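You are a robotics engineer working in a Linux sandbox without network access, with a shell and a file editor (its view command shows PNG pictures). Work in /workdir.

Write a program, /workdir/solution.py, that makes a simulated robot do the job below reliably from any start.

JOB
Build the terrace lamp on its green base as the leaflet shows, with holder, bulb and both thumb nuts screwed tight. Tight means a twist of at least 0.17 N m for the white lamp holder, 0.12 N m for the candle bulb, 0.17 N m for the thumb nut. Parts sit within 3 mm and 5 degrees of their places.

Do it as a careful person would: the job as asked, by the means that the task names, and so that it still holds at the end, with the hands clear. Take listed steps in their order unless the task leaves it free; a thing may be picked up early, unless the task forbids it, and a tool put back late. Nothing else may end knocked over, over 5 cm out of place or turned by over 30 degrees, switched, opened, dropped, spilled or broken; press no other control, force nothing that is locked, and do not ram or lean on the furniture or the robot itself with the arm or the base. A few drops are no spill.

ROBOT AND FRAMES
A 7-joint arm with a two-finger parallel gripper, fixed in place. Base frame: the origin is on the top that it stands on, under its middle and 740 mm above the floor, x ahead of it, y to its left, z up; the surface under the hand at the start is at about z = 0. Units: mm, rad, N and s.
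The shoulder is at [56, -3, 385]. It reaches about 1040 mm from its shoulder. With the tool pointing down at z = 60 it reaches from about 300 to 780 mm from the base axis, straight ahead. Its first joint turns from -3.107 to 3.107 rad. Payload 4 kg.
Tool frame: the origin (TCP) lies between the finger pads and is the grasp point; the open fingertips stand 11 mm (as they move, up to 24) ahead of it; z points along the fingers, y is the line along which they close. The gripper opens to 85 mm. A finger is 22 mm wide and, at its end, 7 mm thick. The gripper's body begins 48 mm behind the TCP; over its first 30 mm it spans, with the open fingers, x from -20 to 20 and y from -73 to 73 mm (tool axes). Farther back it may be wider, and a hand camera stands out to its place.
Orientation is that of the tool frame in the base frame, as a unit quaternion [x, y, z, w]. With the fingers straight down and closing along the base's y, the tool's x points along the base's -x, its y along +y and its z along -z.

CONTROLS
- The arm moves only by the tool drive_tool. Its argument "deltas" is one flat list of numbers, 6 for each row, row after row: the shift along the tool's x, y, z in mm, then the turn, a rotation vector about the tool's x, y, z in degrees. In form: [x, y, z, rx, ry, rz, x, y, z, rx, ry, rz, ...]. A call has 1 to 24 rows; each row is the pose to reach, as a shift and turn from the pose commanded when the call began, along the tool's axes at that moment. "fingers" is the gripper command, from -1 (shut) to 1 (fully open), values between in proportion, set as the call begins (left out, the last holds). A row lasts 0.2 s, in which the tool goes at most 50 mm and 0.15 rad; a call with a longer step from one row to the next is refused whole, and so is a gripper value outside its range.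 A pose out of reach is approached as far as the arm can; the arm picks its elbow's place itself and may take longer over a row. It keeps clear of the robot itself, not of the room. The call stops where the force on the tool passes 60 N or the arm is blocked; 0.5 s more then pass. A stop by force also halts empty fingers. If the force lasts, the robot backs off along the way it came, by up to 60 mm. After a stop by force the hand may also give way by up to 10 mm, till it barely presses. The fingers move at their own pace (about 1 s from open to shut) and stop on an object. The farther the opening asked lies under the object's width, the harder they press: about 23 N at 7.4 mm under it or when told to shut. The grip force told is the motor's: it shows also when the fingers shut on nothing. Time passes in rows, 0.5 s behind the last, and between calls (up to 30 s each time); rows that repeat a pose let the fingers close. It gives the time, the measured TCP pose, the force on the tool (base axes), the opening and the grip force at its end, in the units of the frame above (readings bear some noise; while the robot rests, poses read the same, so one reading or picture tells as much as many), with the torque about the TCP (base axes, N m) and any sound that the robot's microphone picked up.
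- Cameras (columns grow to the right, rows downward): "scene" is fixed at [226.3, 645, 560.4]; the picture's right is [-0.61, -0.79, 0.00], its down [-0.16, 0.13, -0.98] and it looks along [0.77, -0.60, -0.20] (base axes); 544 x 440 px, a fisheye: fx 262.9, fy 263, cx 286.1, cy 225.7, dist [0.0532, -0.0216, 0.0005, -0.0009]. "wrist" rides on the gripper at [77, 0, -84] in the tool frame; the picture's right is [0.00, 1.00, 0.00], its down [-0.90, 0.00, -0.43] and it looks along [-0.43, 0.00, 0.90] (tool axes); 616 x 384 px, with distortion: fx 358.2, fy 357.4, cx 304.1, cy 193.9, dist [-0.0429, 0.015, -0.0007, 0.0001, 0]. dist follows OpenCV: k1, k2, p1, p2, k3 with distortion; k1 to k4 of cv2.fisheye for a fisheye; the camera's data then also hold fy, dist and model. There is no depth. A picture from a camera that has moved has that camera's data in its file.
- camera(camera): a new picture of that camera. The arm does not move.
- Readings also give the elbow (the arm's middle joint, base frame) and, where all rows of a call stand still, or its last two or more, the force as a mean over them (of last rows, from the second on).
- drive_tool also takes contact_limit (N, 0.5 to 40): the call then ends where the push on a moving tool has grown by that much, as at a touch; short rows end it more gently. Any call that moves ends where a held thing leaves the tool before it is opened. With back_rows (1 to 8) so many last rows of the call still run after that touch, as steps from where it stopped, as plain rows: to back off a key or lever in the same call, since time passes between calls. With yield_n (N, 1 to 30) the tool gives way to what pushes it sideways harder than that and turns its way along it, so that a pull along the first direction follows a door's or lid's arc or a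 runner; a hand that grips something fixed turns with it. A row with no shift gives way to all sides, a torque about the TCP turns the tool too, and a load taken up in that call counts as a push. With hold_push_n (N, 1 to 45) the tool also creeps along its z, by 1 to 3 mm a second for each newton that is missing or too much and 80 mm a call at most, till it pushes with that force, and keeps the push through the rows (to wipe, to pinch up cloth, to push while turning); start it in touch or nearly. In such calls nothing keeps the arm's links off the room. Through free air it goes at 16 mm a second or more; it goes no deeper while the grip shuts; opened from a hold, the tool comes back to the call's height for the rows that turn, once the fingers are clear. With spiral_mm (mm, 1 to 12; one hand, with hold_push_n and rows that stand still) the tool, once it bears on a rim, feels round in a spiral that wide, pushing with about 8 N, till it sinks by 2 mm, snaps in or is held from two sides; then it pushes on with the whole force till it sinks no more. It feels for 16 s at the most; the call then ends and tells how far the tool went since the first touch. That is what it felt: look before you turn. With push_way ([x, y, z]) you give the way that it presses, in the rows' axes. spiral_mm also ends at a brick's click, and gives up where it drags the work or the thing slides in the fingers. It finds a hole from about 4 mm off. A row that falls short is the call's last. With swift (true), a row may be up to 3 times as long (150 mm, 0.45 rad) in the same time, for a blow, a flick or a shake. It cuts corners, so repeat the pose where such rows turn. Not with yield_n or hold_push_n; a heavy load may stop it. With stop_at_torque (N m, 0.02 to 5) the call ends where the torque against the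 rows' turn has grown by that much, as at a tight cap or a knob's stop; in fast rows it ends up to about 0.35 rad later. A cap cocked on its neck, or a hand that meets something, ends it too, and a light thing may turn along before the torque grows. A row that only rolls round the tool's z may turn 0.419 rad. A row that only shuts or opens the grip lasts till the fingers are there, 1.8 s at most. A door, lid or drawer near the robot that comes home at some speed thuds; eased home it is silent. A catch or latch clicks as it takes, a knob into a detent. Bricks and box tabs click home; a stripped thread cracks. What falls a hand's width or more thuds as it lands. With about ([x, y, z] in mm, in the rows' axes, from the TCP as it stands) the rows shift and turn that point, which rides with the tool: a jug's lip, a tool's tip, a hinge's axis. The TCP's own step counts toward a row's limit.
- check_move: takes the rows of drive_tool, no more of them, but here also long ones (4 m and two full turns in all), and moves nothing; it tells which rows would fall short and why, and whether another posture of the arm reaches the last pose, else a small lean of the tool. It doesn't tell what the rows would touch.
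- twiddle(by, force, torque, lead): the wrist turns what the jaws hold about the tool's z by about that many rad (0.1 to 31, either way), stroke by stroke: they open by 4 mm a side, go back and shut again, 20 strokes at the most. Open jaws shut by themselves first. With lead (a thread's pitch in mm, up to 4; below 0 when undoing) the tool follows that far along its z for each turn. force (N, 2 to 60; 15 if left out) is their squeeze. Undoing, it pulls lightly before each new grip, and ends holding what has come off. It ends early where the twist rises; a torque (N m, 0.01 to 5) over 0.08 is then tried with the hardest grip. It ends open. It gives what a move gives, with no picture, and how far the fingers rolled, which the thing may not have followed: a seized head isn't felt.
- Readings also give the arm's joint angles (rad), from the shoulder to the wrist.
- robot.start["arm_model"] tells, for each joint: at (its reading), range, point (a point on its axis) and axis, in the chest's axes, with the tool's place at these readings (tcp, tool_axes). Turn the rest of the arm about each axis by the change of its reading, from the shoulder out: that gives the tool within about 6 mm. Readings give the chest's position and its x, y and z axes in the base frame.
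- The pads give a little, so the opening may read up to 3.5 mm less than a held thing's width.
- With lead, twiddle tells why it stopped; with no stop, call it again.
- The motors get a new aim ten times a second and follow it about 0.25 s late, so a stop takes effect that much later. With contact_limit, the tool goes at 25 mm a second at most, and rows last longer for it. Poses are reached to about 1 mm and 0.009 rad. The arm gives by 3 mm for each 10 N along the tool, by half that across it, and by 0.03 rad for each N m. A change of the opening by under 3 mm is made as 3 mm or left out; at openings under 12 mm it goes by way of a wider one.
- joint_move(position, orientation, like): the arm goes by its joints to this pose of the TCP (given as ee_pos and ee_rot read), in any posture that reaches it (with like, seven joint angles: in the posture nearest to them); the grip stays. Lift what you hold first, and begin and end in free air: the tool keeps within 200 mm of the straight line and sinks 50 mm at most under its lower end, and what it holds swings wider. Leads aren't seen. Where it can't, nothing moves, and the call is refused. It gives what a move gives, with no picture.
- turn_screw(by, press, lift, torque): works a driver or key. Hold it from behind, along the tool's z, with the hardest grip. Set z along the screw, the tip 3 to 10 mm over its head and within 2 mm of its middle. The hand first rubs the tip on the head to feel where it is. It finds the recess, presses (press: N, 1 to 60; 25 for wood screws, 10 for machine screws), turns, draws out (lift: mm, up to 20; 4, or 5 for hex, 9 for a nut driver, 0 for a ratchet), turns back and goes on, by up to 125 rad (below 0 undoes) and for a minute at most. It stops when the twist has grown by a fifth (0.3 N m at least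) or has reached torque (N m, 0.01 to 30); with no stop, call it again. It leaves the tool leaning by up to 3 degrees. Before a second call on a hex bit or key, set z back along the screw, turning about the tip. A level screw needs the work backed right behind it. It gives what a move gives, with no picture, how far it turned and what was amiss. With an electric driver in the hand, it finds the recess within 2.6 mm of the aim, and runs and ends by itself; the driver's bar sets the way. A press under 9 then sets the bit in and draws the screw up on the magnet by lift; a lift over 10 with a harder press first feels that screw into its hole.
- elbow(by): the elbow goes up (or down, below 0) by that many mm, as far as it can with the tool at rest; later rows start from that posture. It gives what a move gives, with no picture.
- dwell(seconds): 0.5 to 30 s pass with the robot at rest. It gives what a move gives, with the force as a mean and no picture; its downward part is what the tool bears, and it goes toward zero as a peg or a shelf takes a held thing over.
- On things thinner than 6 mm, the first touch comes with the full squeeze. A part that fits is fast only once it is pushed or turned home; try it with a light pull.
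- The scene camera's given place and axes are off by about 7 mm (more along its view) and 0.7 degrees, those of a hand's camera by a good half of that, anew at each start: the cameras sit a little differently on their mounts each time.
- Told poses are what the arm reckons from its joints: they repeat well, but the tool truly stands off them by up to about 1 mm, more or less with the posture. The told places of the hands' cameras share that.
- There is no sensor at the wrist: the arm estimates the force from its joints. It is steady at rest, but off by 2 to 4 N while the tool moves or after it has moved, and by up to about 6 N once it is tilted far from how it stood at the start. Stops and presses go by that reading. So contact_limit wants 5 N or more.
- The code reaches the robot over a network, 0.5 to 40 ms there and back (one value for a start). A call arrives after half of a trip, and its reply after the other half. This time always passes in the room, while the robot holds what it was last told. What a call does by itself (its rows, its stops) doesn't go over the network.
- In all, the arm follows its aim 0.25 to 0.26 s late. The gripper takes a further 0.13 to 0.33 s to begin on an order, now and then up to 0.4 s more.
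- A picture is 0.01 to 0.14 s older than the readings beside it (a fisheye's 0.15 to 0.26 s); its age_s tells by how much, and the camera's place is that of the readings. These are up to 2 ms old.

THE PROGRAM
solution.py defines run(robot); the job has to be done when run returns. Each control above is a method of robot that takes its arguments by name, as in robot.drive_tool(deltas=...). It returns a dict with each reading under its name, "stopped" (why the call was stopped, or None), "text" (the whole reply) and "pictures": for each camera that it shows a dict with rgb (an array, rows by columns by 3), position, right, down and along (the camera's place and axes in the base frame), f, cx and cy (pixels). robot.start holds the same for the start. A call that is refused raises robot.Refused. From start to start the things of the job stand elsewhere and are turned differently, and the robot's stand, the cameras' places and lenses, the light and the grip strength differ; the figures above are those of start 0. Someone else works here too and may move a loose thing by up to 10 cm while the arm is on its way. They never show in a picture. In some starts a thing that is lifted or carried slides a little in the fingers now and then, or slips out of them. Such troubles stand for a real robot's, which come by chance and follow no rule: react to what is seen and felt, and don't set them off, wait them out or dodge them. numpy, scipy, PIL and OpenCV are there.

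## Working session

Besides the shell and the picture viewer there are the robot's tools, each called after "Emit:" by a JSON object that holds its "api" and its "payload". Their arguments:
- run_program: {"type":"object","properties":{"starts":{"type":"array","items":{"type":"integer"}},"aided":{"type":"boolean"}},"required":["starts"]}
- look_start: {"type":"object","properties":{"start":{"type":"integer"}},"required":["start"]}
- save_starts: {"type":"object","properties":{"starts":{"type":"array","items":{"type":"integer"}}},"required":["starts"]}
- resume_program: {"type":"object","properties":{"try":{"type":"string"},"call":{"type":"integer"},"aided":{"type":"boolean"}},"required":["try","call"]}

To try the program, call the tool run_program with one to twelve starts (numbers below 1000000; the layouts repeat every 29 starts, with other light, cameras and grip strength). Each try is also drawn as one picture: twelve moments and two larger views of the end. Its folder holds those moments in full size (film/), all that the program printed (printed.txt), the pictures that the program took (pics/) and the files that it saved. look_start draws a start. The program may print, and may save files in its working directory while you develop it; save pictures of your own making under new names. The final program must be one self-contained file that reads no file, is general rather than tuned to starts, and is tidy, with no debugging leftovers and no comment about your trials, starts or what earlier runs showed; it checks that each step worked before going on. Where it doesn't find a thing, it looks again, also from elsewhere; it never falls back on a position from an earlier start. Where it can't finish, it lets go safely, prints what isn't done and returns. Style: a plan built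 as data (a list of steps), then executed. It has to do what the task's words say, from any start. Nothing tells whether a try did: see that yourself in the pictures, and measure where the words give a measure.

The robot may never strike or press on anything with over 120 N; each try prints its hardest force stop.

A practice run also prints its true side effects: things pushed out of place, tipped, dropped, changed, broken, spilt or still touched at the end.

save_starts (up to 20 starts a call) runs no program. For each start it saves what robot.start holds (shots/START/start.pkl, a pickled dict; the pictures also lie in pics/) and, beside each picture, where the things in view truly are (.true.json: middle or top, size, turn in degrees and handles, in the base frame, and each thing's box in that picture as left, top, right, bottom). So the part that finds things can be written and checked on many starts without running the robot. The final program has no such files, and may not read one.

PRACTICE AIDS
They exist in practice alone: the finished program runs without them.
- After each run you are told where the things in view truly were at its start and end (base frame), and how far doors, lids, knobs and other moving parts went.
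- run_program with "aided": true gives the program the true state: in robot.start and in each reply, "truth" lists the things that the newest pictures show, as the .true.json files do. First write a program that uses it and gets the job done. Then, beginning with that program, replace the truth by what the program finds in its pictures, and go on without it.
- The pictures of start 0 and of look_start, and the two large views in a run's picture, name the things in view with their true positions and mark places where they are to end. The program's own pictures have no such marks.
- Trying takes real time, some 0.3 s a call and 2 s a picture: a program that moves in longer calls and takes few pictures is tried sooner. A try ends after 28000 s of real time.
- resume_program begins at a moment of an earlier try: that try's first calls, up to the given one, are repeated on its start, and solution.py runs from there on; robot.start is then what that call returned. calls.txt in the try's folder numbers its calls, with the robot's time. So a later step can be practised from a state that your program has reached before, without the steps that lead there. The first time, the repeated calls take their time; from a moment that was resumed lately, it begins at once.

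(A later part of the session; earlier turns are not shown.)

```bash
cd /workdir && cat tmp/src/c_see.py tmp/src/d_arm.py
```

```text
# ---------------------------------------------------------------- seeing

class Camera:
    """The hand's camera: its lens, its colour balance and its place on the hand."""

    def __init__(self, picture, tool):
        self.focal = np.array([picture['f'], picture.get('fy', picture['f'])])
        self.centre = np.array([picture['cx'], picture['cy']])
        self.distortion = np.array(picture.get('dist', np.zeros(5)), float)
        self.told_mount = inv(tool) @ self.told_pose(picture)
        self.mount = self.told_mount
        self.tints = []

    @staticmethod
    def told_pose(picture):
        axes = np.column_stack([picture['right'], picture['down'], picture['along']])
        return from_vector(np.r_[picture['position'], Rotation.from_matrix(axes).as_rotvec()])

    def pixels(self, points):
        """Where points given in the camera's frame show in a straightened picture."""
        return points[..., :2] / np.maximum(points[..., Z:], 15) * self.focal + self.centre

    def develop(self, picture):
        """The picture without distortion, scaled so that the table is about (1, 1, 1)."""
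        matrix = np.diag(np.r_[self.focal, 1])
        matrix[:2, 2] = self.centre
        rgb = cv2.undistort(np.asarray(picture['rgb'], np.float32), matrix, self.distortion)
        middle = np.median(rgb[:len(rgb) * 2 // 3].reshape(-1, 3), axis=0)
        self.tints = [*self.tints, middle / middle.mean()][:7]
        table = np.median(self.tints, axis=0) * middle.mean()
        return cv2.GaussianBlur(rgb / table.astype(np.float32), (0, 0), 0.6)


class View:
    """A picture, with the hand's pose and opening when it was taken."""

    def __init__(self, camera, picture, opening):
        self.camera, self.opening = camera, opening
        self.rgb = camera.develop(picture)
        self.tool = camera.told_pose(picture) @ inv(camera.told_mount)

    @property
    def pose(self):
        return self.tool @ self.camera.mount

    def pixels(self, points):
        return self.camera.pixels(apply(inv(self.pose), points))

    def point_at(self, pixel, height):
        """The point at that height which shows at the pixel."""
        ray = self.pose[:3, :3] @ np.r_[(pixel - self.camera.centre) / self.camera.focal, 1]
        return self.pose[:3, 3] + ray * (height - self.pose[Z, 3]) / ray[Z]

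    def coarseness(self, point):
        """How many mm of the table a pixel spans at that point."""
        way = self.pose[:3, 3] - point
        return way @ way / max(way[Z], 1) / self.camera.focal[0]

    def open_to_view(self, hiding=(), fingers=True):
        """A mask of the picture without the fingers and without the given clouds of points."""
        mask = np.zeros(self.rgb.shape[:2], np.uint8)
        boxes = [apply(self.tool, box_points(*box[:3])) for box in finger_boxes(self.opening)]
        for points in [*hiding, *(boxes if fingers else ())]:
            cv2.fillConvexPoly(mask, cv2.convexHull(self.pixels(points).round().astype(np.int32)), 1)
        return 1 - cv2.dilate(mask, np.ones((5, 5)))


def sample(image, pixels):
    """The image's values at an array of pixels; 0 outside it."""
    grid = pixels.reshape(len(pixels), -1, 2).astype(np.float32)
    values = cv2.remap(image, grid, None, cv2.INTER_LINEAR)
    return values.reshape(pixels.shape[:-1] + image.shape[2:])


def standing_out(step, total, colours):
    """How much one side of a border has of the expected colours, from the sides' difference and sum."""
    level = (step * colours).sum(-1)
    plain = np.broadcast_to(~colours.any(-1), level.shape)
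    grey = step[plain].mean(-1)
    hue = ((step[plain] - grey[:, None]) ** 2).sum(-1)
    level[plain] = np.sqrt(4 * grey ** 2 + 16 * hue) / (0.4 * total[plain].mean(-1) + 0.2)
    return level


class Border:
    """The polygon that a patch makes in a picture, with samples spread along it."""

    def __init__(self, patch, project, density):
        corners = project(patch.points)
        order = cv2.convexHull(corners.astype(np.float32), returnPoints=False)[:, 0]
        order = np.r_[order, order[0]]
        sides = np.diff(corners[order], axis=0)
        lengths = np.linalg.norm(sides, axis=1) + 1e-9
        self.outward = sides[:, ::-1] * (1, -1) / lengths[:, None]
        self.offsets = (self.outward * corners[order[:-1]]).sum(1)
        run, count = np.r_[0, np.cumsum(lengths)], patch.samples * density
        at = (np.arange(count) + 0.5) * run[-1] / count
        self.points = np.stack([np.interp(at, run, values) for values in patch.points[order].T], -1)
        self.pixels = project(self.points)
        self.normals = self.outward[np.searchsorted(run, at) - 1]

    def holds(self, pixels):
        return (pixels @ self.outward.T - self.offsets).max(1) < -0.5


@dataclass
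class Outline:
    """Samples along a thing's borders: points on it, outward normals in the picture, colours."""
    points: np.ndarray
    normals: np.ndarray
    colours: np.ndarray


@dataclass
class Sight:
    """Patches to be matched in the part of a view that `mask` leaves open."""
    view: View
    patches: list
    mask: np.ndarray
    any_colour: bool = False    # for a thing in the hand's shadow, or before an unknown ground

    def outline(self, pose, density=1):
        """The outline that the patches have at `pose`, which is in the camera's frame."""
        eye = inv(pose)[Z, 3]
        patches = [patch for patch in self.patches if patch.facing * (eye - patch.points[0, Z]) >= 0]
        borders = [Border(patch, lambda points: self.view.camera.pixels(apply(pose, points)), density)
                   for patch in patches]
        pieces = []
        for i, (patch, border) in enumerate(zip(patches, borders)):
            covers = borders[:i] if patch.merges else []
            covers += [borders[j] for j in range(i + 1, len(borders)) if not patches[j].hole]
            shown = np.ones(len(border.points), bool)
            for cover in covers:
                shown &= ~cover.holds(border.pixels)
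            colour = ANY_COLOUR if self.any_colour else patch.colour
            pieces.append((border.points[shown], border.normals[shown], np.tile(colour, (shown.sum(), 1))))
        return Outline(*map(np.concatenate, zip(*pieces)))

    def contrast(self, pose, shifts, grain):
        """For each shift of `pose`: how well the outline shows, and how much of it is in view."""
        to_camera = inv(self.view.pose)
        outline = self.outline(to_camera @ pose)
        points = apply(to_camera @ pose, outline.points) + (shifts @ to_camera[:3, :3].T)[:, None]
        pixels = self.view.camera.pixels(points)
        across = outline.normals * max(grain * self.view.camera.focal[0] / np.median(points[..., Z]), 1.5)
        inside, outside = sample(self.view.rgb, pixels - across), sample(self.view.rgb, pixels + across)
        step = standing_out(inside - outside, inside + outside, outline.colours)
        seen = sample(self.mask, pixels - across) & sample(self.mask, pixels + across)
        return (np.tanh(step * 1.5) * seen).mean(1), seen.mean(1)

    def share(self, pose):
        """How much of the outline at `pose` is in view."""
        return self.contrast(pose, np.zeros((1, 3)), 2.5)[1][0]

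    def edges(self, pose, reach):
        """The outline at `pose`, the pixels of the edges found near it, and their weights."""
        outline = self.outline(pose, density=4)
        pixels = self.view.camera.pixels(apply(pose, outline.points))
        offsets = np.arange(-reach - 2, reach + 2.1, 0.5)
        lines = pixels[:, None] + outline.normals[:, None] * offsets[:, None]
        profile = sample(self.view.rgb, lines)
        fall = standing_out(-2 * gaussian_filter1d(profile, 1.2, axis=1, order=1, mode='nearest'),
                            2 * gaussian_filter1d(profile, 10, axis=1, mode='nearest'), outline.colours[:, None])
        peaks = (fall >= np.roll(fall, 1, 1)) & (fall > np.roll(fall, -1, 1)) & (np.abs(offsets) <= reach)
        merit = np.where(peaks & (sample(self.mask, lines) > 0), fall / (1 + (offsets / reach) ** 2), 0)
        rows, best = np.arange(len(fall)), merit.argmax(1).clip(1, len(offsets) - 2)
        before, top, after = (fall[rows, best + i] for i in (-1, 0, 1))
        offset = offsets[best] + 0.25 * np.clip((after - before) / np.maximum(2 * top - before - after, 1e-6), -1, 1)
        weights = np.clip(merit.max(1) * 5 - 0.2, 0, 1)
        return outline, pixels + outline.normals * offset[:, None], weights


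def sharpness(sights, pose):
    """The share of the outline in view that lies within a pixel or so of an edge."""
    hits = seen = 0
    for sight in sights:
        local = inv(sight.view.pose) @ pose
        outline, found, weights = sight.edges(local, 3)
        pixels = sight.view.camera.pixels(apply(local, outline.points))
        hits += weights @ np.exp(-((pixels - found) ** 2).sum(1))
        seen += sample(sight.mask, pixels[None]).sum()
    return hits / max(seen, 40)


def ripple(views, kind, pose):
    """How strongly the ridges of a thing's thread show."""
    if kind.ridges is None:
        return 0.0
    lines = [sample(view.rgb, view.pixels(apply(pose, kind.ridges))).mean(-1) for view in views]
    return np.median(np.abs(np.diff(lines, 2)), axis=-1).max(-1).mean()


def middle_of(patches, pose):
    return apply(pose, np.concatenate([patch.points for patch in patches])).mean(0)


def score(sights, pose, shifts=np.zeros((1, 3)), grain=2.5):
    """Near 1 where the whole outline shows as it should, near 0 where nothing of it does."""
    shown, seen = np.sum([sight.contrast(pose, shifts, grain) for sight in sights], axis=0)
    return shown / (0.7 * seen + 0.3 * np.maximum(seen, 1))


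def search(sights, guess, radius, turns=(0.0,), grain=2.5, axes=np.eye(4)):
    """The best pose got by turning `guess` about the axes' z and sliding it across that, and its score."""
    steps = np.arange(-int(radius / grain), int(radius / grain) + 1) * grain
    shifts = np.array([(x, y) for x in steps for y in steps if np.hypot(x, y) <= radius]) @ axes[:3, :2].T
    pivot, found = moved_to(axes, middle_of(sights[0].patches, guess)), []
    for angle in turns:
        pose = pivot @ turn(Z, angle) @ inv(pivot) @ guess
        scores = score(sights, pose, shifts, grain)
        found.append((shift(*shifts[scores.argmax()]) @ pose, scores.max()))
    return max(found, key=lambda item: item[1])


def align(sights, placing, spread, reaches, start=0.0):
    """The numbers, of prior deviations `spread`, for which the sights' outlines lie on edges.

    `placing` turns the numbers into a pose in the camera's frame for each sight."""
    spread = np.asarray(spread, float)
    numbers = start / spread

    def misses(values):
        return np.concatenate([((sight.view.camera.pixels(apply(pose, outline.points)) - found)
                                * outline.normals).sum(1)
                               for sight, pose, (outline, found, _) in zip(sights, placing(values * spread), marks)])

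    for reach in reaches:
        marks = [sight.edges(pose, reach) for sight, pose in zip(sights, placing(numbers * spread))]
        weights = np.concatenate([mark[2] for mark in marks])
        miss = misses(numbers)
        slopes = np.stack([(misses(numbers + step) - miss) / 1e-3 for step in np.eye(len(spread)) * 1e-3], 1)
        change = np.zeros(len(spread))
        for tolerance in np.geomspace(reach, reach / 5, 6):
            trust = 0.25 * weights / (1 + ((miss + slopes @ change) / tolerance) ** 2) ** 2
            change = -np.linalg.solve(slopes.T * trust @ slopes + np.eye(len(spread)), slopes.T * trust @ miss + numbers)
        numbers += change
    return numbers * spread


def fit(sights, guess, spread, reaches=(5, 3, 2, 2), axes=np.eye(4)):
    """The pose near `guess` that fits the edges; `spread` is along and about the given axes."""
    def pose_for(numbers):
        return pivot @ from_vector(numbers) @ inv(pivot) @ guess

    pivot = moved_to(axes, middle_of(sights[0].patches, guess))
    cameras = [inv(sight.view.pose) for sight in sights]
    return pose_for(align(sights, lambda numbers: [camera @ pose_for(numbers) for camera in cameras], spread, reaches))


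SINKINGS = np.arange(3, 24, 2.5)


def track(sight, gripped, standing=False):
    """The pose of a thing in the fingers: close to `gripped`, unless it has clearly sunk, slid or tipped.

    A thing that is still standing has kept its height."""
    def pose_for(numbers):
        return pads @ from_vector(numbers) @ inv(pads) @ gripped

    def fitted(spread, mean=0.0, start=0.0):
        return pose_for(mean + align([sight], lambda numbers: [to_camera @ pose_for(mean + numbers)],
                                     spread, (4, 3, 2, 2), start))

    tool, to_camera = sight.view.tool, inv(sight.view.pose)
    pads = tool @ shift(z=fingertip(sight.view.opening) - 8) @ turn(Y, np.arctan2(-tool[Z, X], -tool[Z, Z]))
    if standing:
        return fitted([1, 0.3, 0.2, 0.01, 0.01, 0.02])
    slides, starts = box_points((-7, 7), (0, 0), (-7, 9), spacing=1), []
    for tip in box_points((-0.07, 0.07), (-0.07, 0.07), (0, 0), spacing=0.07) @ (inv(pads) @ gripped)[:3, :3].T:
        merits = score([sight], pose_for(np.r_[0, 0, 0, tip]), slides @ pads[:3, :3].T, 0.9)
        merits -= 0.001 * (slides ** 2).sum(1) + 1.2 * tip @ tip
        starts.append((merits.max(), np.r_[slides[merits.argmax()], tip]))
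    starts.sort(key=lambda item: -item[0])
    poses = [(0.0, fitted([0.8, 0.3, 0.8, 0.02, 0.02, 0.02]))]
    poses += [(0.04, fitted([0.4, 0.3, 1.2, 0.02, 0.02, 0.02], np.eye(6)[Z] * drop)) for drop in SINKINGS]
    poses += [(0.2, fitted([2, 0.5, 2, 0.05, 0.05, 0.05], start=start)) for _, start in starts[:3]]
    merits = [score([sight], pose, grain=0.5)[0] + sharpness([sight], pose) / 2 - handicap for handicap, pose in poses]
    return poses[np.argmax(merits)][1]


def blobs(sight, kind, count):
    """The places in a view that most look like a thing of that kind from afar."""
    colour, radius, height = kind.blob
    view = sight.view
    size = 0.6 * radius * view.camera.focal[0] / (view.pose[Z, 3] - height)
    level, mask = (view.rgb @ colour).astype(np.float32), sight.mask.astype(np.float32)
    near, far = (cv2.GaussianBlur(level * mask, (0, 0), s) / (cv2.GaussianBlur(mask, (0, 0), s) + 1e-3)
                 for s in (size, 2 * size))
    response = (near - far) * mask
    rows, columns = np.nonzero((response >= cv2.dilate(response, np.ones((9, 9)))) & (response > 0.01))
    return [view.point_at(np.array([columns[i], rows[i]]), height)
            for i in np.argsort(-response[rows, columns])[:count]]


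def finger_patches(opening):
    """The dark pads of the open fingers and the light sides of the plates behind them, in the tool frame."""
    y, tip, root = opening / 2, 11.2, -26.3
    corner = [(6 + 5 * np.cos(a), tip - 5 + 5 * np.sin(a)) for a in rad([0, 22, 45, 68, 90])]
    face = [(side * x, z) for x, z in [(11, root), *corner] for side in (1, -1)]
    return [patch for side in (1, -1) for patch in (
        Patch(box_points((11, 11), (side * (y + 2), side * (y + 7)), (root, tip - 5)), WHITE, 10),
        Patch(np.array([(x, side * (y + depth), z) for x, z in face for depth in (0, 2)]), -WHITE, 12))]


def calibrate(camera, base_sights, finger_sights, base):
    """Puts the camera's place on the hand right, by the base and the fingers; gives the base's pose."""
    def placing(numbers):
        to_camera = inv(camera.mount @ from_vector(numbers[:6]))
        return ([to_camera @ inv(sight.view.tool) @ base @ from_vector(numbers[6:]) for sight in base_sights]
                + [to_camera] * len(finger_sights))

    spread = [4, 4, 5, 0.012, 0.012, 0.012, 8, 8, 0.3, 0.001, 0.001, 0.02]
    numbers = align(base_sights + finger_sights, placing, spread, (24, 14, 8, 5, 3, 2, 2))
    camera.mount = camera.mount @ from_vector(numbers[:6])
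    return base @ from_vector(numbers[6:])


# ---------------------------------------------------------------- the arm

class Arm:
    """The robot's controls, in terms of poses."""

    def __init__(self, robot):
        self.robot, self.kinematics = robot, Kinematics(robot.start)
        self.note(robot.start)
        self.camera = Camera(robot.start['pictures']['wrist'], self.pose)

    def note(self, reply):
        """Takes in a reply's readings; gives why the call was stopped, or None."""
        self.pose = from_vector(np.r_[reply['ee_pos'], Rotation.from_quat(reply['ee_rot']).as_rotvec()])
        self.joints, self.opening = np.array(reply['joint angles']), reply['width']
        return reply.get('stopped')

    def wait(self, seconds=0.5):
        self.note(self.robot.dwell(seconds=seconds))

    def look(self):
        self.wait()
        view = View(self.camera, self.robot.camera(camera='wrist')['pictures']['wrist'], self.opening)
        self.pose = view.tool
        return view

    def rows(self, way, count, **options):
        """Shifts and turns the tool by the vector `way`, in equal rows."""
        rows = np.outer(np.arange(1, count + 1) / count, np.r_[way[:3], np.degrees(way[3:])])
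        return self.note(self.robot.drive_tool(deltas=rows.ravel().tolist(), **options))

    def grip(self, opening):
        self.rows(np.zeros(6), 1, fingers=min(2 * opening / FULL_OPENING - 1, 1.0))

    def drive(self, goal, step=25.0, **options):
        """Goes in a straight line, by about `step` a row."""
        way = to_vector(inv(self.pose) @ goal)
        count = max(np.linalg.norm(way[:3]) / step, np.linalg.norm(way[3:]) / 0.08)
        return self.rows(way, min(int(count) + 1, 24), **options)

    def swing(self, joints, halvings=3):
        """Goes by the joints; a way that is refused is tried in halves."""
        goal = self.kinematics.forward(joints)[0]
        try:
            return self.note(self.robot.joint_move(
                position=goal[:3, 3].tolist(), orientation=Rotation.from_matrix(goal[:3, :3]).as_quat().tolist(),
                like=joints.tolist()))
        except self.robot.Refused as refusal:
            if not halvings:
                return str(refusal)
        return self.swing((self.joints + joints) / 2, halvings - 1) or self.swing(joints, halvings - 1)

    def revolve(self, pivot, angle):
        """Turns the hand about the vertical through the point `pivot`."""
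        return self.rows(np.r_[0, 0, 0, angle * self.pose[Z, :3]], int(abs(angle) / rad(16)) + 1,
                         about=apply(inv(self.pose), pivot)[0].tolist(), swift=True)

    def twiddle(self, angle, pitch, torque):
        return self.note(self.robot.twiddle(by=angle, lead=pitch, torque=torque))
```

```bash
cd /workdir && cat tmp/src/e_scene.py tmp/src/f_plan.py
```

```text
# ---------------------------------------------------------------- what is where

MATCH = 0.62        # the score from which an outline counts as seen
SHARP = 0.45        # the sharpness from which a fitted pose counts as right
WORKSPACE = 520.0   # how far from the base the parts are looked for
AMPLE = 12.0        # spare room beyond which more does not matter


@dataclass(eq=False)
class Thing:
    kind: Kind
    pose: np.ndarray
    loose: bool = False     # it lies on the table, where someone may move it
    lost: bool = False      # it is no longer where it was
    upset: bool = False     # it may have fallen over

    @property
    def rests(self):
        return self.kind.rests + (self.kind.falls if self.upset else ())

    @property
    def shaded(self):
        """Whether it may show faces that are as dark as the table."""
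        return self.upset and self.kind in (HOLDER, GUARD, NUT)

    @property
    def match(self):
        """The score from which it counts as found; edges of any colour are easier to come by."""
        return MATCH + 0.16 * self.shaded

    @property
    def middle(self):
        return middle_of(self.kind.patches, self.pose)

    @property
    def clouds(self):
        return [apply(self.pose, cloud) for cloud in self.kind.clouds]


def yaw_span(kind, pose):
    """The range of turns about the vertical to search, for a thing that rests like this."""
    return 2 * np.pi if abs(pose[Z, Z]) < 0.8 else kind.period


def settle(sights, kind, guess, reaches=(4, 3, 2, 2)):
    """Fits a thing that keeps its height and its slant."""
    return fit(sights, guess, [3, 3, 0.01, 1e-4, 1e-4, 0.08 if yaw_span(kind, guess) else 1e-4], reaches)


def likeness(sights, kind, pose):
    """For choosing between poses that all fit roughly."""
    return score(sights, pose)[0] + sharpness(sights, pose) + ripple([sight.view for sight in sights], kind, pose)


class Scene:
    """The things known so far."""

    def __init__(self):
        self.things = [Thing(STAND, np.eye(4))]

    def add(self, kind, pose, **flags):
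        self.things.append(Thing(kind, pose, **flags))
        return self.things[-1]

    def shown(self):
        return [thing for thing in self.things if thing.kind.patches and not thing.lost]

    def sight(self, view, thing, any_colour=False, without=None):
        """A thing in a view, without what stands in front of it."""
        eye, foot = view.pose[:3, 3], apply(thing.pose, thing.kind.hull)[:, Z].min()
        depth = np.linalg.norm(thing.middle - eye)
        fronts = [cloud for other in self.shown() if other not in (thing, without) for cloud in other.clouds
                  if cloud[:, Z].max() > foot + 3 and np.linalg.norm(cloud.mean(0) - eye) < depth
                  and apply(inv(view.pose), cloud)[:, Z].max() > 15]
        return Sight(view, thing.kind.patches, view.open_to_view(fronts), any_colour or thing.shaded)

    def grounds(self, point):
        """The heights of the table and, if it is under the point, of the base's board."""
        boards = [thing.pose for thing in self.things if thing.kind is BASE and not thing.lost]
        on_board = any(BOARD.distance(apply(inv(pose), np.r_[point[:2], 6])) < 10 for pose in boards)
        return (0.0, BOARD_TOP) if on_board else (0.0,)

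    def find(self, thing, views, radius):
        """Looks for a lost thing within `radius` of where it was; tells whether it is found."""
        kind, size = thing.kind, thing.kind.blob[1]
        known = [cloud for other in self.shown() for solid, cloud in zip(other.kind.solids, other.clouds)
                 if not (thing.upset and solid is BOARD)]
        sights = [Sight(view, kind.patches, view.open_to_view(known), thing.shaded) for view in views]
        found = []
        for sight in sights:
            places = [shift(*place[:2], ground) for place in blobs(sight, kind, 6 if thing.upset else 4)
                      for ground in self.grounds(place) if np.linalg.norm((place - thing.middle)[:2]) < radius]
            for place, rest in product(places, thing.rests):
                turns = np.arange(0, yaw_span(kind, rest) + 1e-3, rad(7.5))
                pose, value = search([sight], place @ rest, (1.5 if thing.upset else 0.8) * size, turns,
                                     max(size / 9, 2.5))
                if value > 0.3:
                    found.append(settle(sights, kind, pose))
        found = [pose for pose in found if score(sights, pose)[0] > thing.match]
        if found:
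            thing.pose, thing.lost = max(found, key=lambda pose: likeness(sights, kind, pose)), False
        return not thing.lost

    def find_askew(self, thing, views, guess):
        """Looks for a thing that leans or hangs on something, close to `guess`."""
        trial = Thing(thing.kind, guess, upset=True)
        sights, pivot = [self.sight(view, trial, without=thing) for view in views], shift(*trial.middle)
        tips = [pivot @ from_vector(np.r_[0, 0, rise, tip]) @ inv(pivot)
                for rise in range(0, 31, 6) for tip in box_points((-0.2, 0.2), (-0.2, 0.2), (0, 0), spacing=0.2)]
        turns = rad(np.arange(-15, 16, 5)) if yaw_span(thing.kind, guess) else (0.0,)
        starts = sorted((search(sights, tip @ guess, 12, turns) for tip in tips), key=lambda item: -item[1])
        poses = [fit(sights, start, [3, 3, 3, 0.1, 0.1, 0.1]) for start, _ in starts[:8]]
        pose = max(poses, key=lambda pose: likeness(sights, thing.kind, pose))
        to_beat = SHARP if thing.lost else sharpness([self.sight(view, thing) for view in views], thing.pose) + 0.12
        if sharpness(sights, pose) > to_beat and score(sights, pose)[0] > MATCH:
            thing.pose, thing.lost = pose, False

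    def refresh(self, view, radius=150):
        """Follows the loose things, the lost ones within `radius`; gives the set of those that it saw."""
        seen = set()
        for thing in [thing for thing in self.things if thing.loose]:
            sight = self.sight(view, thing)
            if not thing.lost and view.coarseness(thing.middle) < 2 and sight.share(thing.pose) > 0.55:
                pose = settle([sight], thing.kind, search([sight], thing.pose, 6, grain=2)[0])
                thing.lost = score([sight], pose)[0] < 0.5
                if not thing.lost:
                    thing.pose = pose
                    seen.add(thing)
        for thing in [thing for thing in self.things if thing.lost]:
            thing.upset = True
            if self.find(thing, [view], radius):
                seen.add(thing)
        return seen

    def spare(self, points, rooms, without=()):
        """For each cloud of points and each thing: how much more room there is than is asked."""
        rooms, spares = np.broadcast_to(rooms, points.shape[:-1]), []
        for thing in self.things:
            if thing not in without and not thing.lost:
                local = apply(inv(thing.pose), points)
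                margin = rooms[..., None] + AMPLE
                near = ((local > thing.kind.hull.min(0) - margin) & (local < thing.kind.hull.max(0) + margin)).all(-1)
                spare = np.full(rooms.shape, AMPLE)
                spare[near] = np.min([solid.distance(local[near]) for solid in thing.kind.solids], 0) - rooms[near]
                spares.append(spare.min(-1, initial=AMPLE))
        return np.stack(spares, -1)


# ---------------------------------------------------------------- choosing grips and ways

SPINS = turn(Z, rad(np.arange(0, 360, 15)))
NOTCH = rad(5)
NO_POINTS = np.zeros((0, 3))
HANDY_REACH = 500.0
LEVER = 70.0        # a thing that is taken farther than that from its middle swings in the fingers
HOVER = 150.0       # the height that the hand and its load keep between places


@dataclass(frozen=True)
class Grip:
    """How the pads take an upright part."""
    height: float       # of the gripped spot, over the part's foot
    inset: float        # of that spot from the fingertips
    edge: float         # of that spot from the lower edge of leaning pads
    width: float        # of the part there
    opening: float      # of the fingers before they shut
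    standoff: float     # how far back along the fingers the hand is clear of the part
    leans: tuple        # in degrees, the best first
    asides: tuple = (0.0,)
    spins: tuple = tuple(range(0, 360, 15))     # the sides from which it fits

    def holds(self):
        """The tool's poses in the part's frame, and what each costs."""
        poses = [shift(y=aside, z=self.height) @ pointing(0, rad(lean))
                 @ shift(np.sign(lean) * (11 - self.edge), 0, self.inset - fingertip(self.width))
                 for lean in self.leans for aside in self.asides]
        return np.array(poses), 0.2 * (np.arange(len(poses)) // len(self.asides))


class Planner:
    """Judges poses and ways of the hand by reach and by room."""

    def __init__(self, kinematics, scene):
        self.kinematics, self.scene = kinematics, scene

    def spare(self, joints, opening, without=(), load=NO_POINTS, floor=-1.5):
        """For each posture: the spare room over the height `floor` (first) and toward each thing."""
        tool, wrist, elbow = self.kinematics.forward(joints)
        hand, rooms = hand_points(round(opening))
        forearm = np.moveaxis(np.linspace(wrist, elbow, 6), 0, -2)
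        points = np.concatenate([apply(tool, np.r_[hand, load]), forearm], -2)
        rooms = np.r_[rooms, np.full(len(load), 8.0), np.full(6, 55.0)]
        table = (points[..., Z] - floor - rooms).min(-1, keepdims=True, initial=AMPLE)
        return np.concatenate([table, self.scene.spare(points, rooms, without)], -1)

    def cost(self, paths, opening, without=()):
        """For each path of tool poses: how cramped and awkward it is; infinite if it can't be taken."""
        joints, fine = self.kinematics.follow(paths)
        joints, costs = joints[fine], np.full(fine.shape, np.inf)
        spare = self.spare(joints, opening, without).min(-2)
        awkward = (0.15 * twist(joints) + 0.3 * np.exp(-(joints[..., 5] / 0.3) ** 2)
                   + 0.3 * (joints[..., 3] - 1.4) ** 4 + 8 * np.abs(paths[fine][..., Z, Y])).max(-1)
        cramped = ((1 - spare[:, 1:] / AMPLE) ** 2).sum(-1)
        costs[fine] = np.where(spare.min(-1) >= 0, awkward + cramped, np.inf)
        return costs

    def hover(self, tool, load=NO_POINTS, level=HOVER):
        """The pose raised until the hand and its load are above `level`."""
        lowest = apply(tool, np.r_[hand_points(40)[0], load])[..., Z].min(-1)
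        return self.kinematics.raised(tool, np.maximum(level - lowest, 0))

    def entry_cost(self, tools, grip, without=()):
        """The cost of reaching each pose from above and then along the open fingers."""
        ready = tools @ shift(z=-grip.standoff)
        inward = [self.hover(ready), self.kinematics.raised(ready, 35)]
        inward += [tools @ shift(z=-grip.standoff * part) for part in (1, 0.6, 0.3, 0)]
        return self.cost(np.stack(inward, -3), grip.opening, without)

    def visit_cost(self, tools, grip, without=()):
        """The cost of reaching each pose and leaving it upward with a load."""
        upward = [self.kinematics.raised(tools, height) for height in (0, 20, 50, 100, HOVER)]
        return (self.entry_cost(tools, grip, without) + self.cost(np.stack(upward, -3), grip.width, without)) / 2

    def grasp_for(self, thing, grips, place, under=()):
        """A grip and the tool's pose on the thing by which it can also be set at `place`, or None."""
        on_axis = np.linalg.norm((thing.pose - place)[:2, 3]) < 25
        for grip in grips:
            holds, costs = grip.holds()
            holds = turn(Z, rad(grip.spins)) @ holds[:, None]
            tools = thing.pose @ holds
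            total = costs[:, None] + self.visit_cost(tools, grip, [thing, *under] if on_axis else [thing])
            total[np.linalg.norm(tools[..., :2, 3] - thing.middle[:2], axis=-1) > LEVER] = np.inf
            alike, useful = len(turns_alike(thing.kind)), np.isfinite(total).any(1)
            if useful.any():
                setting = self.visit_cost(place @ holds[useful], grip, [thing, *under])
                total[useful] += np.tile(setting.reshape(useful.sum(), alike, -1).min(1), alike)
            if np.isfinite(total.min()):
                return grip, holds.reshape(-1, 4, 4)[total.argmin()]
        return None

    def free_places(self, thing, spots, rest):
        """Poses in which the thing could rest on the roomiest and handiest of the spots."""
        turns = SPINS[::3] if yaw_span(thing.kind, rest) else SPINS[:1]
        reach = np.linalg.norm(apply(rest, thing.kind.hull)[:, :2], axis=1).max()
        rooms = np.array([[self.scene.spare(spot[None] + (0, 0, 5), reach + room, [thing]).min() > 0
                           for room in (5, 20, 40, 60, 90)] for spot in spots]).sum(1)
        merits = rooms - np.abs(np.linalg.norm(spots, axis=1) - HANDY_REACH) / 80
        places = [shift(*spots[i]) @ spin @ rest for i in np.argsort(-merits) if rooms[i] for spin in turns]
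        if not places:
            raise Trouble(f'the table has no free spot for the {thing.kind.name}')
        return places[:5 * len(turns)]

    def relay_for(self, thing, part, spots, place, under):
        """A place on the table that leads on to `place`, or else to standing the thing up, and a grasp for it."""
        def leads_on(stop, stray):
            start, pivot = thing.pose, shift(*stop[:3, 3])
            thing.pose = pivot @ turn(Z, stray) @ inv(pivot) @ stop
            grasp = self.grasp_for(thing, *next_move)
            thing.pose = start
            return grasp is not None

        kind = thing.kind
        mounting = part.grips, place, under
        standing_up = part.other_grips, self.free_places(thing, spots, kind.rests[0])[0]
        for rest, next_move in [*product(kind.rests[:1] + kind.falls[:1], [mounting]),
                                *product(kind.falls, [standing_up])]:
            for stop in self.free_places(thing, spots, rest):
                grasp = self.grasp_for(thing, part.other_grips + part.grips, stop)
                if grasp and all(leads_on(stop, stray) for stray in (0, -0.3, 0.3)):
                    return stop, grasp
        raise Trouble(f'the hand has no room to take the {kind.name}')

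    def stroke_for(self, thing, grip):
        """A pose of the tool on a nut, and how far the hand can turn it clockwise from there."""
        holds, costs = grip.holds()
        holds = turn(Z, np.arange(72) * NOTCH) @ holds[:, None]
        tools = thing.pose @ holds
        staying = self.cost(tools[..., None, :, :], grip.opening, [thing])
        entering = np.full(staying.shape, np.inf)
        entering[np.isfinite(staying)] = self.entry_cost(tools[np.isfinite(staying)], grip, [thing])
        options = []
        for count in (4, 5, 6, 8, 10, 12, 15, 18):
            arcs, cramped = ([np.roll(values, i, 1) for i in range(count + 1)] for values in (tools, staying))
            total = costs[:, None] + entering + np.max(cramped, 0) + 60 / count
            total[~self.kinematics.follow(np.stack(arcs, -3))[1]] = np.inf
            options.append((total.min(), holds.reshape(-1, 4, 4)[total.argmin()], count * NOTCH))
        total, hold, arc = min(options, key=lambda option: option[0])
        if not np.isfinite(total):
            raise Trouble(f'the hand has no room to turn the {thing.kind.name}')
        return hold, arc

    def route(self, pose, joints, goal, opening, without=(), load=NO_POINTS):
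        """Postures that lead to the goal by the lowest way that is clear, else by the clearest."""
        routes = []
        for level in (0, 200, 260, 330, 400):
            stops = [joints]
            for stop in (self.hover(pose, load, level), self.hover(goal, load, level), goal):
                if apart(stop, pose) > 1 or stop is goal:
                    end = np.clip(self.kinematics.inverse(stop)[0], *self.kinematics.limits)
                    change = np.abs(end - stops[-1])
                    if change.max() > 1e-3:
                        stops += list(np.linspace(stops[-1], end, int(change[:6].max() / 0.9) + 2)[1:])
            path = np.concatenate([np.linspace(a, b, 14)[1:] for a, b in zip(stops, stops[1:] + stops[-1:])])
            spare = self.spare(path, opening, without, load, HOVER - 25).min(-1)
            routes.append((spare.min() - min(spare[0], spare[-1], 8), stops[1:]))
            if routes[-1][0] >= -0.5:
                break
        return max(routes, key=lambda item: item[0])[1]


def turns_alike(kind):
    """The turns about its axis that leave a thing as it is."""
    return SPINS[::round(kind.period / rad(15)) or 1]
```

```bash
cd /workdir && sed -n 1,270p tmp/src/g_job.py
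```

```text
# ---------------------------------------------------------------- doing the job

@dataclass(frozen=True)
class Thread:
    pitch: float
    turns: float        # from resting on the thread to being home
    torque: float       # to tighten with, a margin over what is asked
    grip: Grip


@dataclass(frozen=True, eq=False)
class Part:
    """A part of the lamp and its way onto the base. Heights are those of its foot."""
    kind: Kind
    grips: tuple
    looks: tuple        # where the hand stops to look on the way down
    release: float      # where it is let go
    seat: float         # where it ends
    thread: Thread = None
    x: float = 0.0
    leeway: float = 2.0         # if it stops higher than that over `release`, it has caught on something
    other_grips: tuple = ()     # for moving it to a free spot, where it can't be taken for mounting


@dataclass
class Load:
    thing: Thing
    grip: Grip
    gripped: np.ndarray     # the thing's pose in the tool frame when the fingers shut
    pose: np.ndarray        # the same, as last seen


TRIES = 8
RELAYS = 4
EMPTY = 2.0         # the opening under which the shut fingers hold nothing
SETTLING = 8.0      # seconds for a fallen thing to stop rolling
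MISSES = [(0, 0), (0, 0), (-1.5, 0), (1.5, 0), (0, 1.5), (0, -1.5), (-3, 0), (3, 0)]    # along and across the view


def expect_no(stop):
    if stop:
        raise Trouble(stop)


class Builder:
    """The actions that the plan is made of."""

    def __init__(self, robot):
        self.arm, self.scene = Arm(robot), Scene()
        self.kinematics = self.arm.kinematics
        self.planner = Planner(self.kinematics, self.scene)
        self.base = None
        self.surveyed_base = None   # the base's pose, from all views of the survey
        self.front = None           # the same, with its y toward the leaflet
        self.load = None
        self.engaged = None         # the grip in use while the empty fingers are close to something
        self.mounted = {}           # the thing for each part that is on the base

    # moving about

    def load_points(self):
        return apply(self.load.pose, self.load.thing.kind.hull) if self.load else NO_POINTS

    def move(self, goal, **options):
        expect_no(self.arm.drive(goal, **options))

    def rise(self):
        self.move(self.planner.hover(self.arm.pose, self.load_points()))

    def travel(self, goal):
        arm, carried = self.arm, [self.load.thing] if self.load else []
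        for joints in self.planner.route(arm.pose, arm.joints, goal, arm.opening, carried, self.load_points()):
            expect_no(arm.swing(joints))

    def overview(self, azimuth, lean):
        """A view of the table from high up, or None if the hand has no room there."""
        joints = np.array([np.clip(azimuth, rad(-125), rad(70)), 0.12, 0, 1.65, 0, np.pi - 1.77 - lean, 0])
        if self.planner.spare(joints, self.arm.opening).min() < 0:
            return None
        self.travel(self.kinematics.forward(joints)[0])
        return self.arm.look()

    def overviews(self, sides, lean):
        """Views from high up, turned by `sides` from the base's direction."""
        azimuth = bearing(self.base.pose[:3, 3] - self.kinematics.shoulder)
        return filter(None, (self.overview(azimuth + side, rad(lean)) for side in rad(sides)))

    def aiming_at(self, point, distance, lean=0.0):
        """The tool's poses all round a point from which the camera looks at it."""
        hand = SPINS @ pointing(0, lean)
        return shift(*point) @ hand @ inv(moved_to(np.eye(4), (CAMERA @ shift(z=distance))[:3, 3]))

    def views_of(self, point, distance):
        """Views of a point from one side after the other."""
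        tools = np.concatenate([self.aiming_at(point, distance, rad(lean)) for lean in (0, 25, -20, 50, 70)])
        costs = self.planner.cost(tools[:, None], self.arm.opening) + np.repeat([0, 0.3, 0.3, 2, 3], len(SPINS))
        while np.isfinite(costs.min()):
            tool = tools[costs.argmin()]
            self.travel(tool)
            yield self.arm.look()
            costs[tools[:, :3, X] @ tool[:3, X] > 0.4] = np.inf

    # finding the things

    def survey(self):
        del self.scene.things[1:]
        views = [self.find_base(), *self.overviews([30, 0, -30], 12), *self.close_views()]
        self.calibrate(views)
        self.find_leaflet(views)
        views += self.overviews([-30, 0, 30], 33)
        for kind in (GUARD, BLOCK, BATTEN, GASKET, HOLDER, NUT, NUT, BULB, LAMP_GLASS):
            thing = Thing(kind, self.front @ shift(y=-120), loose=kind not in (BLOCK, BATTEN), lost=True)
            if self.scene.find(thing, views, WORKSPACE) or thing.loose:
                self.scene.things.append(thing)

    def find_base(self):
        home = bearing(self.kinematics.wrist_of(self.arm.pose))
        self.move(self.planner.hover(self.arm.pose, level=390))
        self.base = self.scene.add(BASE, np.eye(4), lost=True)
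        for side in rad([0, 35, -35, 70, -70, 105, -105]):
            view = self.overview(home + side, rad(12))
            if view and self.scene.find(self.base, [view], 900):
                return view
        raise Trouble('the green base is nowhere to be seen')

    def close_views(self):
        """Views of the base from four sides."""
        tools = self.aiming_at(self.base.pose[:3, 3], 300)
        joints, reached = self.kinematics.inverse(tools)
        for roll in rad([135, 45, -45, -135]):
            self.travel(tools[np.where(reached, np.abs(joints[:, 6] - roll), np.inf).argmin()])
            yield self.arm.look()

    def calibrate(self, views):
        bases = [Sight(view, BASE.patches, view.open_to_view()) for view in views]
        bases = [sight for sight in bases if sight.share(self.base.pose) > 0.4]
        fingers = [Sight(view, finger_patches(view.opening), view.open_to_view(fingers=False)) for view in views]
        self.base.pose = self.surveyed_base = calibrate(self.arm.camera, bases, fingers, self.base.pose)
        if score(bases, self.base.pose, grain=1.5)[0] < MATCH:
            raise Trouble('the views of the green base do not agree')

    def find_leaflet(self, views):
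        """The leaflet stands along one of the base's long sides, and the wall behind it."""
        sights = [Sight(view, LEAFLET.patches, view.open_to_view()) for view in views]
        found = []
        for front, x in product(self.base.pose @ turns_alike(BASE), (-160, -80, 0, 80, 160)):
            pose = search(sights, front @ shift(x, 170), 85, rad(np.arange(-12, 13, 3)), 6)[0]
            pose = fit(sights, pose, [10, 10, 1, 1e-4, 1e-4, 0.05], (10, 6, 4, 3, 2))
            found.append((score(sights, pose)[0], front, pose))
        value, self.front, pose = max(found, key=lambda item: item[0])
        if value < 0.45:
            raise Trouble('the leaflet is nowhere to be seen')
        back = apply(inv(self.front) @ pose, box_points((-210, 210), (195, 195), (0, 0)))[:, Y].max()
        self.scene.add(LEAFLET, pose)
        self.scene.add(WALL, self.front @ shift(y=back))

    def seek(self, thing):
        """Looks for a thing round where it last was, then all over the table."""
        self.arm.grip(FULL_OPENING)
        for view in chain(self.views_of(thing.middle * (1, 1, 0), 450),
                          self.overviews([45, 15, -15, -45], 5), self.overviews([-45, -15, 15, 45], 28)):
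            self.scene.refresh(view, WORKSPACE)
            if not thing.lost:
                return
        raise Trouble(f'the {thing.kind.name} is nowhere to be seen')

    def examine(self, thing):
        """Tells from close by how a thing lies, if it can lie in more than one way."""
        if thing.upset or len(thing.rests) > 1:
            views = list(islice(self.views_of(thing.middle, 260), 3 if thing.upset else 2))
            if not views:
                raise Trouble(f'the {thing.kind.name} is out of reach')
            guess, thing.lost = thing.pose, True
            if self.scene.find(thing, views, 150) and thing.upset:
                self.scene.find_askew(thing, views, thing.pose)
            if thing.upset:
                self.scene.find_askew(thing, views, guess)

    def locate(self, thing):
        """Makes sure of a thing's pose, and of where the others are."""
        if not thing.lost:
            self.examine(thing)
        if thing.lost:
            self.seek(thing)
            self.examine(thing)
        if thing.lost:
            raise Trouble(f'it is not clear how the {thing.kind.name} lies')
        for other in self.scene.things:
            if other.lost:
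                self.seek(other)

    def watch(self):
        """Looks at the loose things; gives those that were seen, unless one has been moved."""
        before = {thing: thing.middle for thing in self.scene.shown()}
        seen = self.scene.refresh(self.arm.look())
        for thing, middle in before.items():
            if thing.lost or np.linalg.norm(thing.middle - middle) > 8:
                raise Trouble(f'the {thing.kind.name} is not where it was')
        return seen

    def follow_base(self, view):
        """Takes the base's place from this view, so that the arm's errors in this posture cancel."""
        sight = self.scene.sight(view, self.base)
        pose = fit([sight], self.surveyed_base, [1, 1, 0.01, 1e-4, 1e-4, 0.004], (4, 3, 2, 2))
        for thing in self.mounted.values():
            thing.pose = pose @ inv(self.base.pose) @ thing.pose
        self.base.pose = pose

    # taking a part

    def place(self, part, height):
        return self.base.pose @ shift(x=part.x, z=height)

    def under(self, part):
        """The things on a part's own axis, which its grips are made to pass."""
        return [thing for other, thing in self.mounted.items() if other.x == part.x]

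    def spots(self):
        """Places on the table in front of the base."""
        return apply(self.front, box_points((-210, 210), (-130, -220), (0, 0), spacing=35))

    def reach(self, thing, hold, grip):
        """Brings the open fingers round a thing, looking twice on the way."""
        ready = hold @ shift(z=-grip.standoff)
        self.travel(self.planner.hover(thing.pose @ ready))
        self.arm.grip(grip.opening)
        seen = self.watch()
        self.move(thing.pose @ ready)
        if not thing.loose:
            self.follow_base(self.arm.look())
        elif thing not in seen | self.watch():
            thing.lost = True
            raise Trouble(f'the {thing.kind.name} is hidden from here')
        self.engaged = grip
        self.move(thing.pose @ hold @ shift(z=-25))
        self.move(thing.pose @ hold, step=3, contact_limit=10)

    def leave(self):
        """Opens the fingers and draws them back."""
        grip, self.engaged = self.engaged, None
        self.arm.grip(grip.opening)
        self.move(self.arm.pose @ shift(z=-grip.standoff), step=12)

    def shut(self, thing, grip):
        self.arm.grip(0)
        if not max(grip.width - 4.5, EMPTY) < self.arm.opening < grip.width + 3:
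            raise Trouble(f'the fingers missed the {thing.kind.name}')

    def lift(self, thing, grip, hold):
        self.reach(thing, hold, grip)
        self.shut(thing, grip)
        x, _, z = (inv(self.arm.pose) @ thing.pose)[:3, 3]
        gripped = moved_to(inv(hold), (x, inv(hold)[Y, 3], z))
        self.load, self.engaged, thing.loose = Load(thing, grip, gripped, gripped), None, False
        self.check_load(standing=True)
        self.load.gripped = self.load.pose
        self.move(shift(z=20) @ self.arm.pose, step=7)
        self.rise()

    def take(self, part, thing):
        """Takes a thing so that it can be mounted, by way of a free spot if need be."""
        for _ in range(RELAYS):
            self.locate(thing)
            place, under = self.place(part, part.release), self.under(part)
            grasp = self.planner.grasp_for(thing, part.grips, place, under)
            if grasp:
                return self.lift(thing, *grasp)
            stop, grasp = self.planner.relay_for(thing, part, self.spots(), place, under)
```

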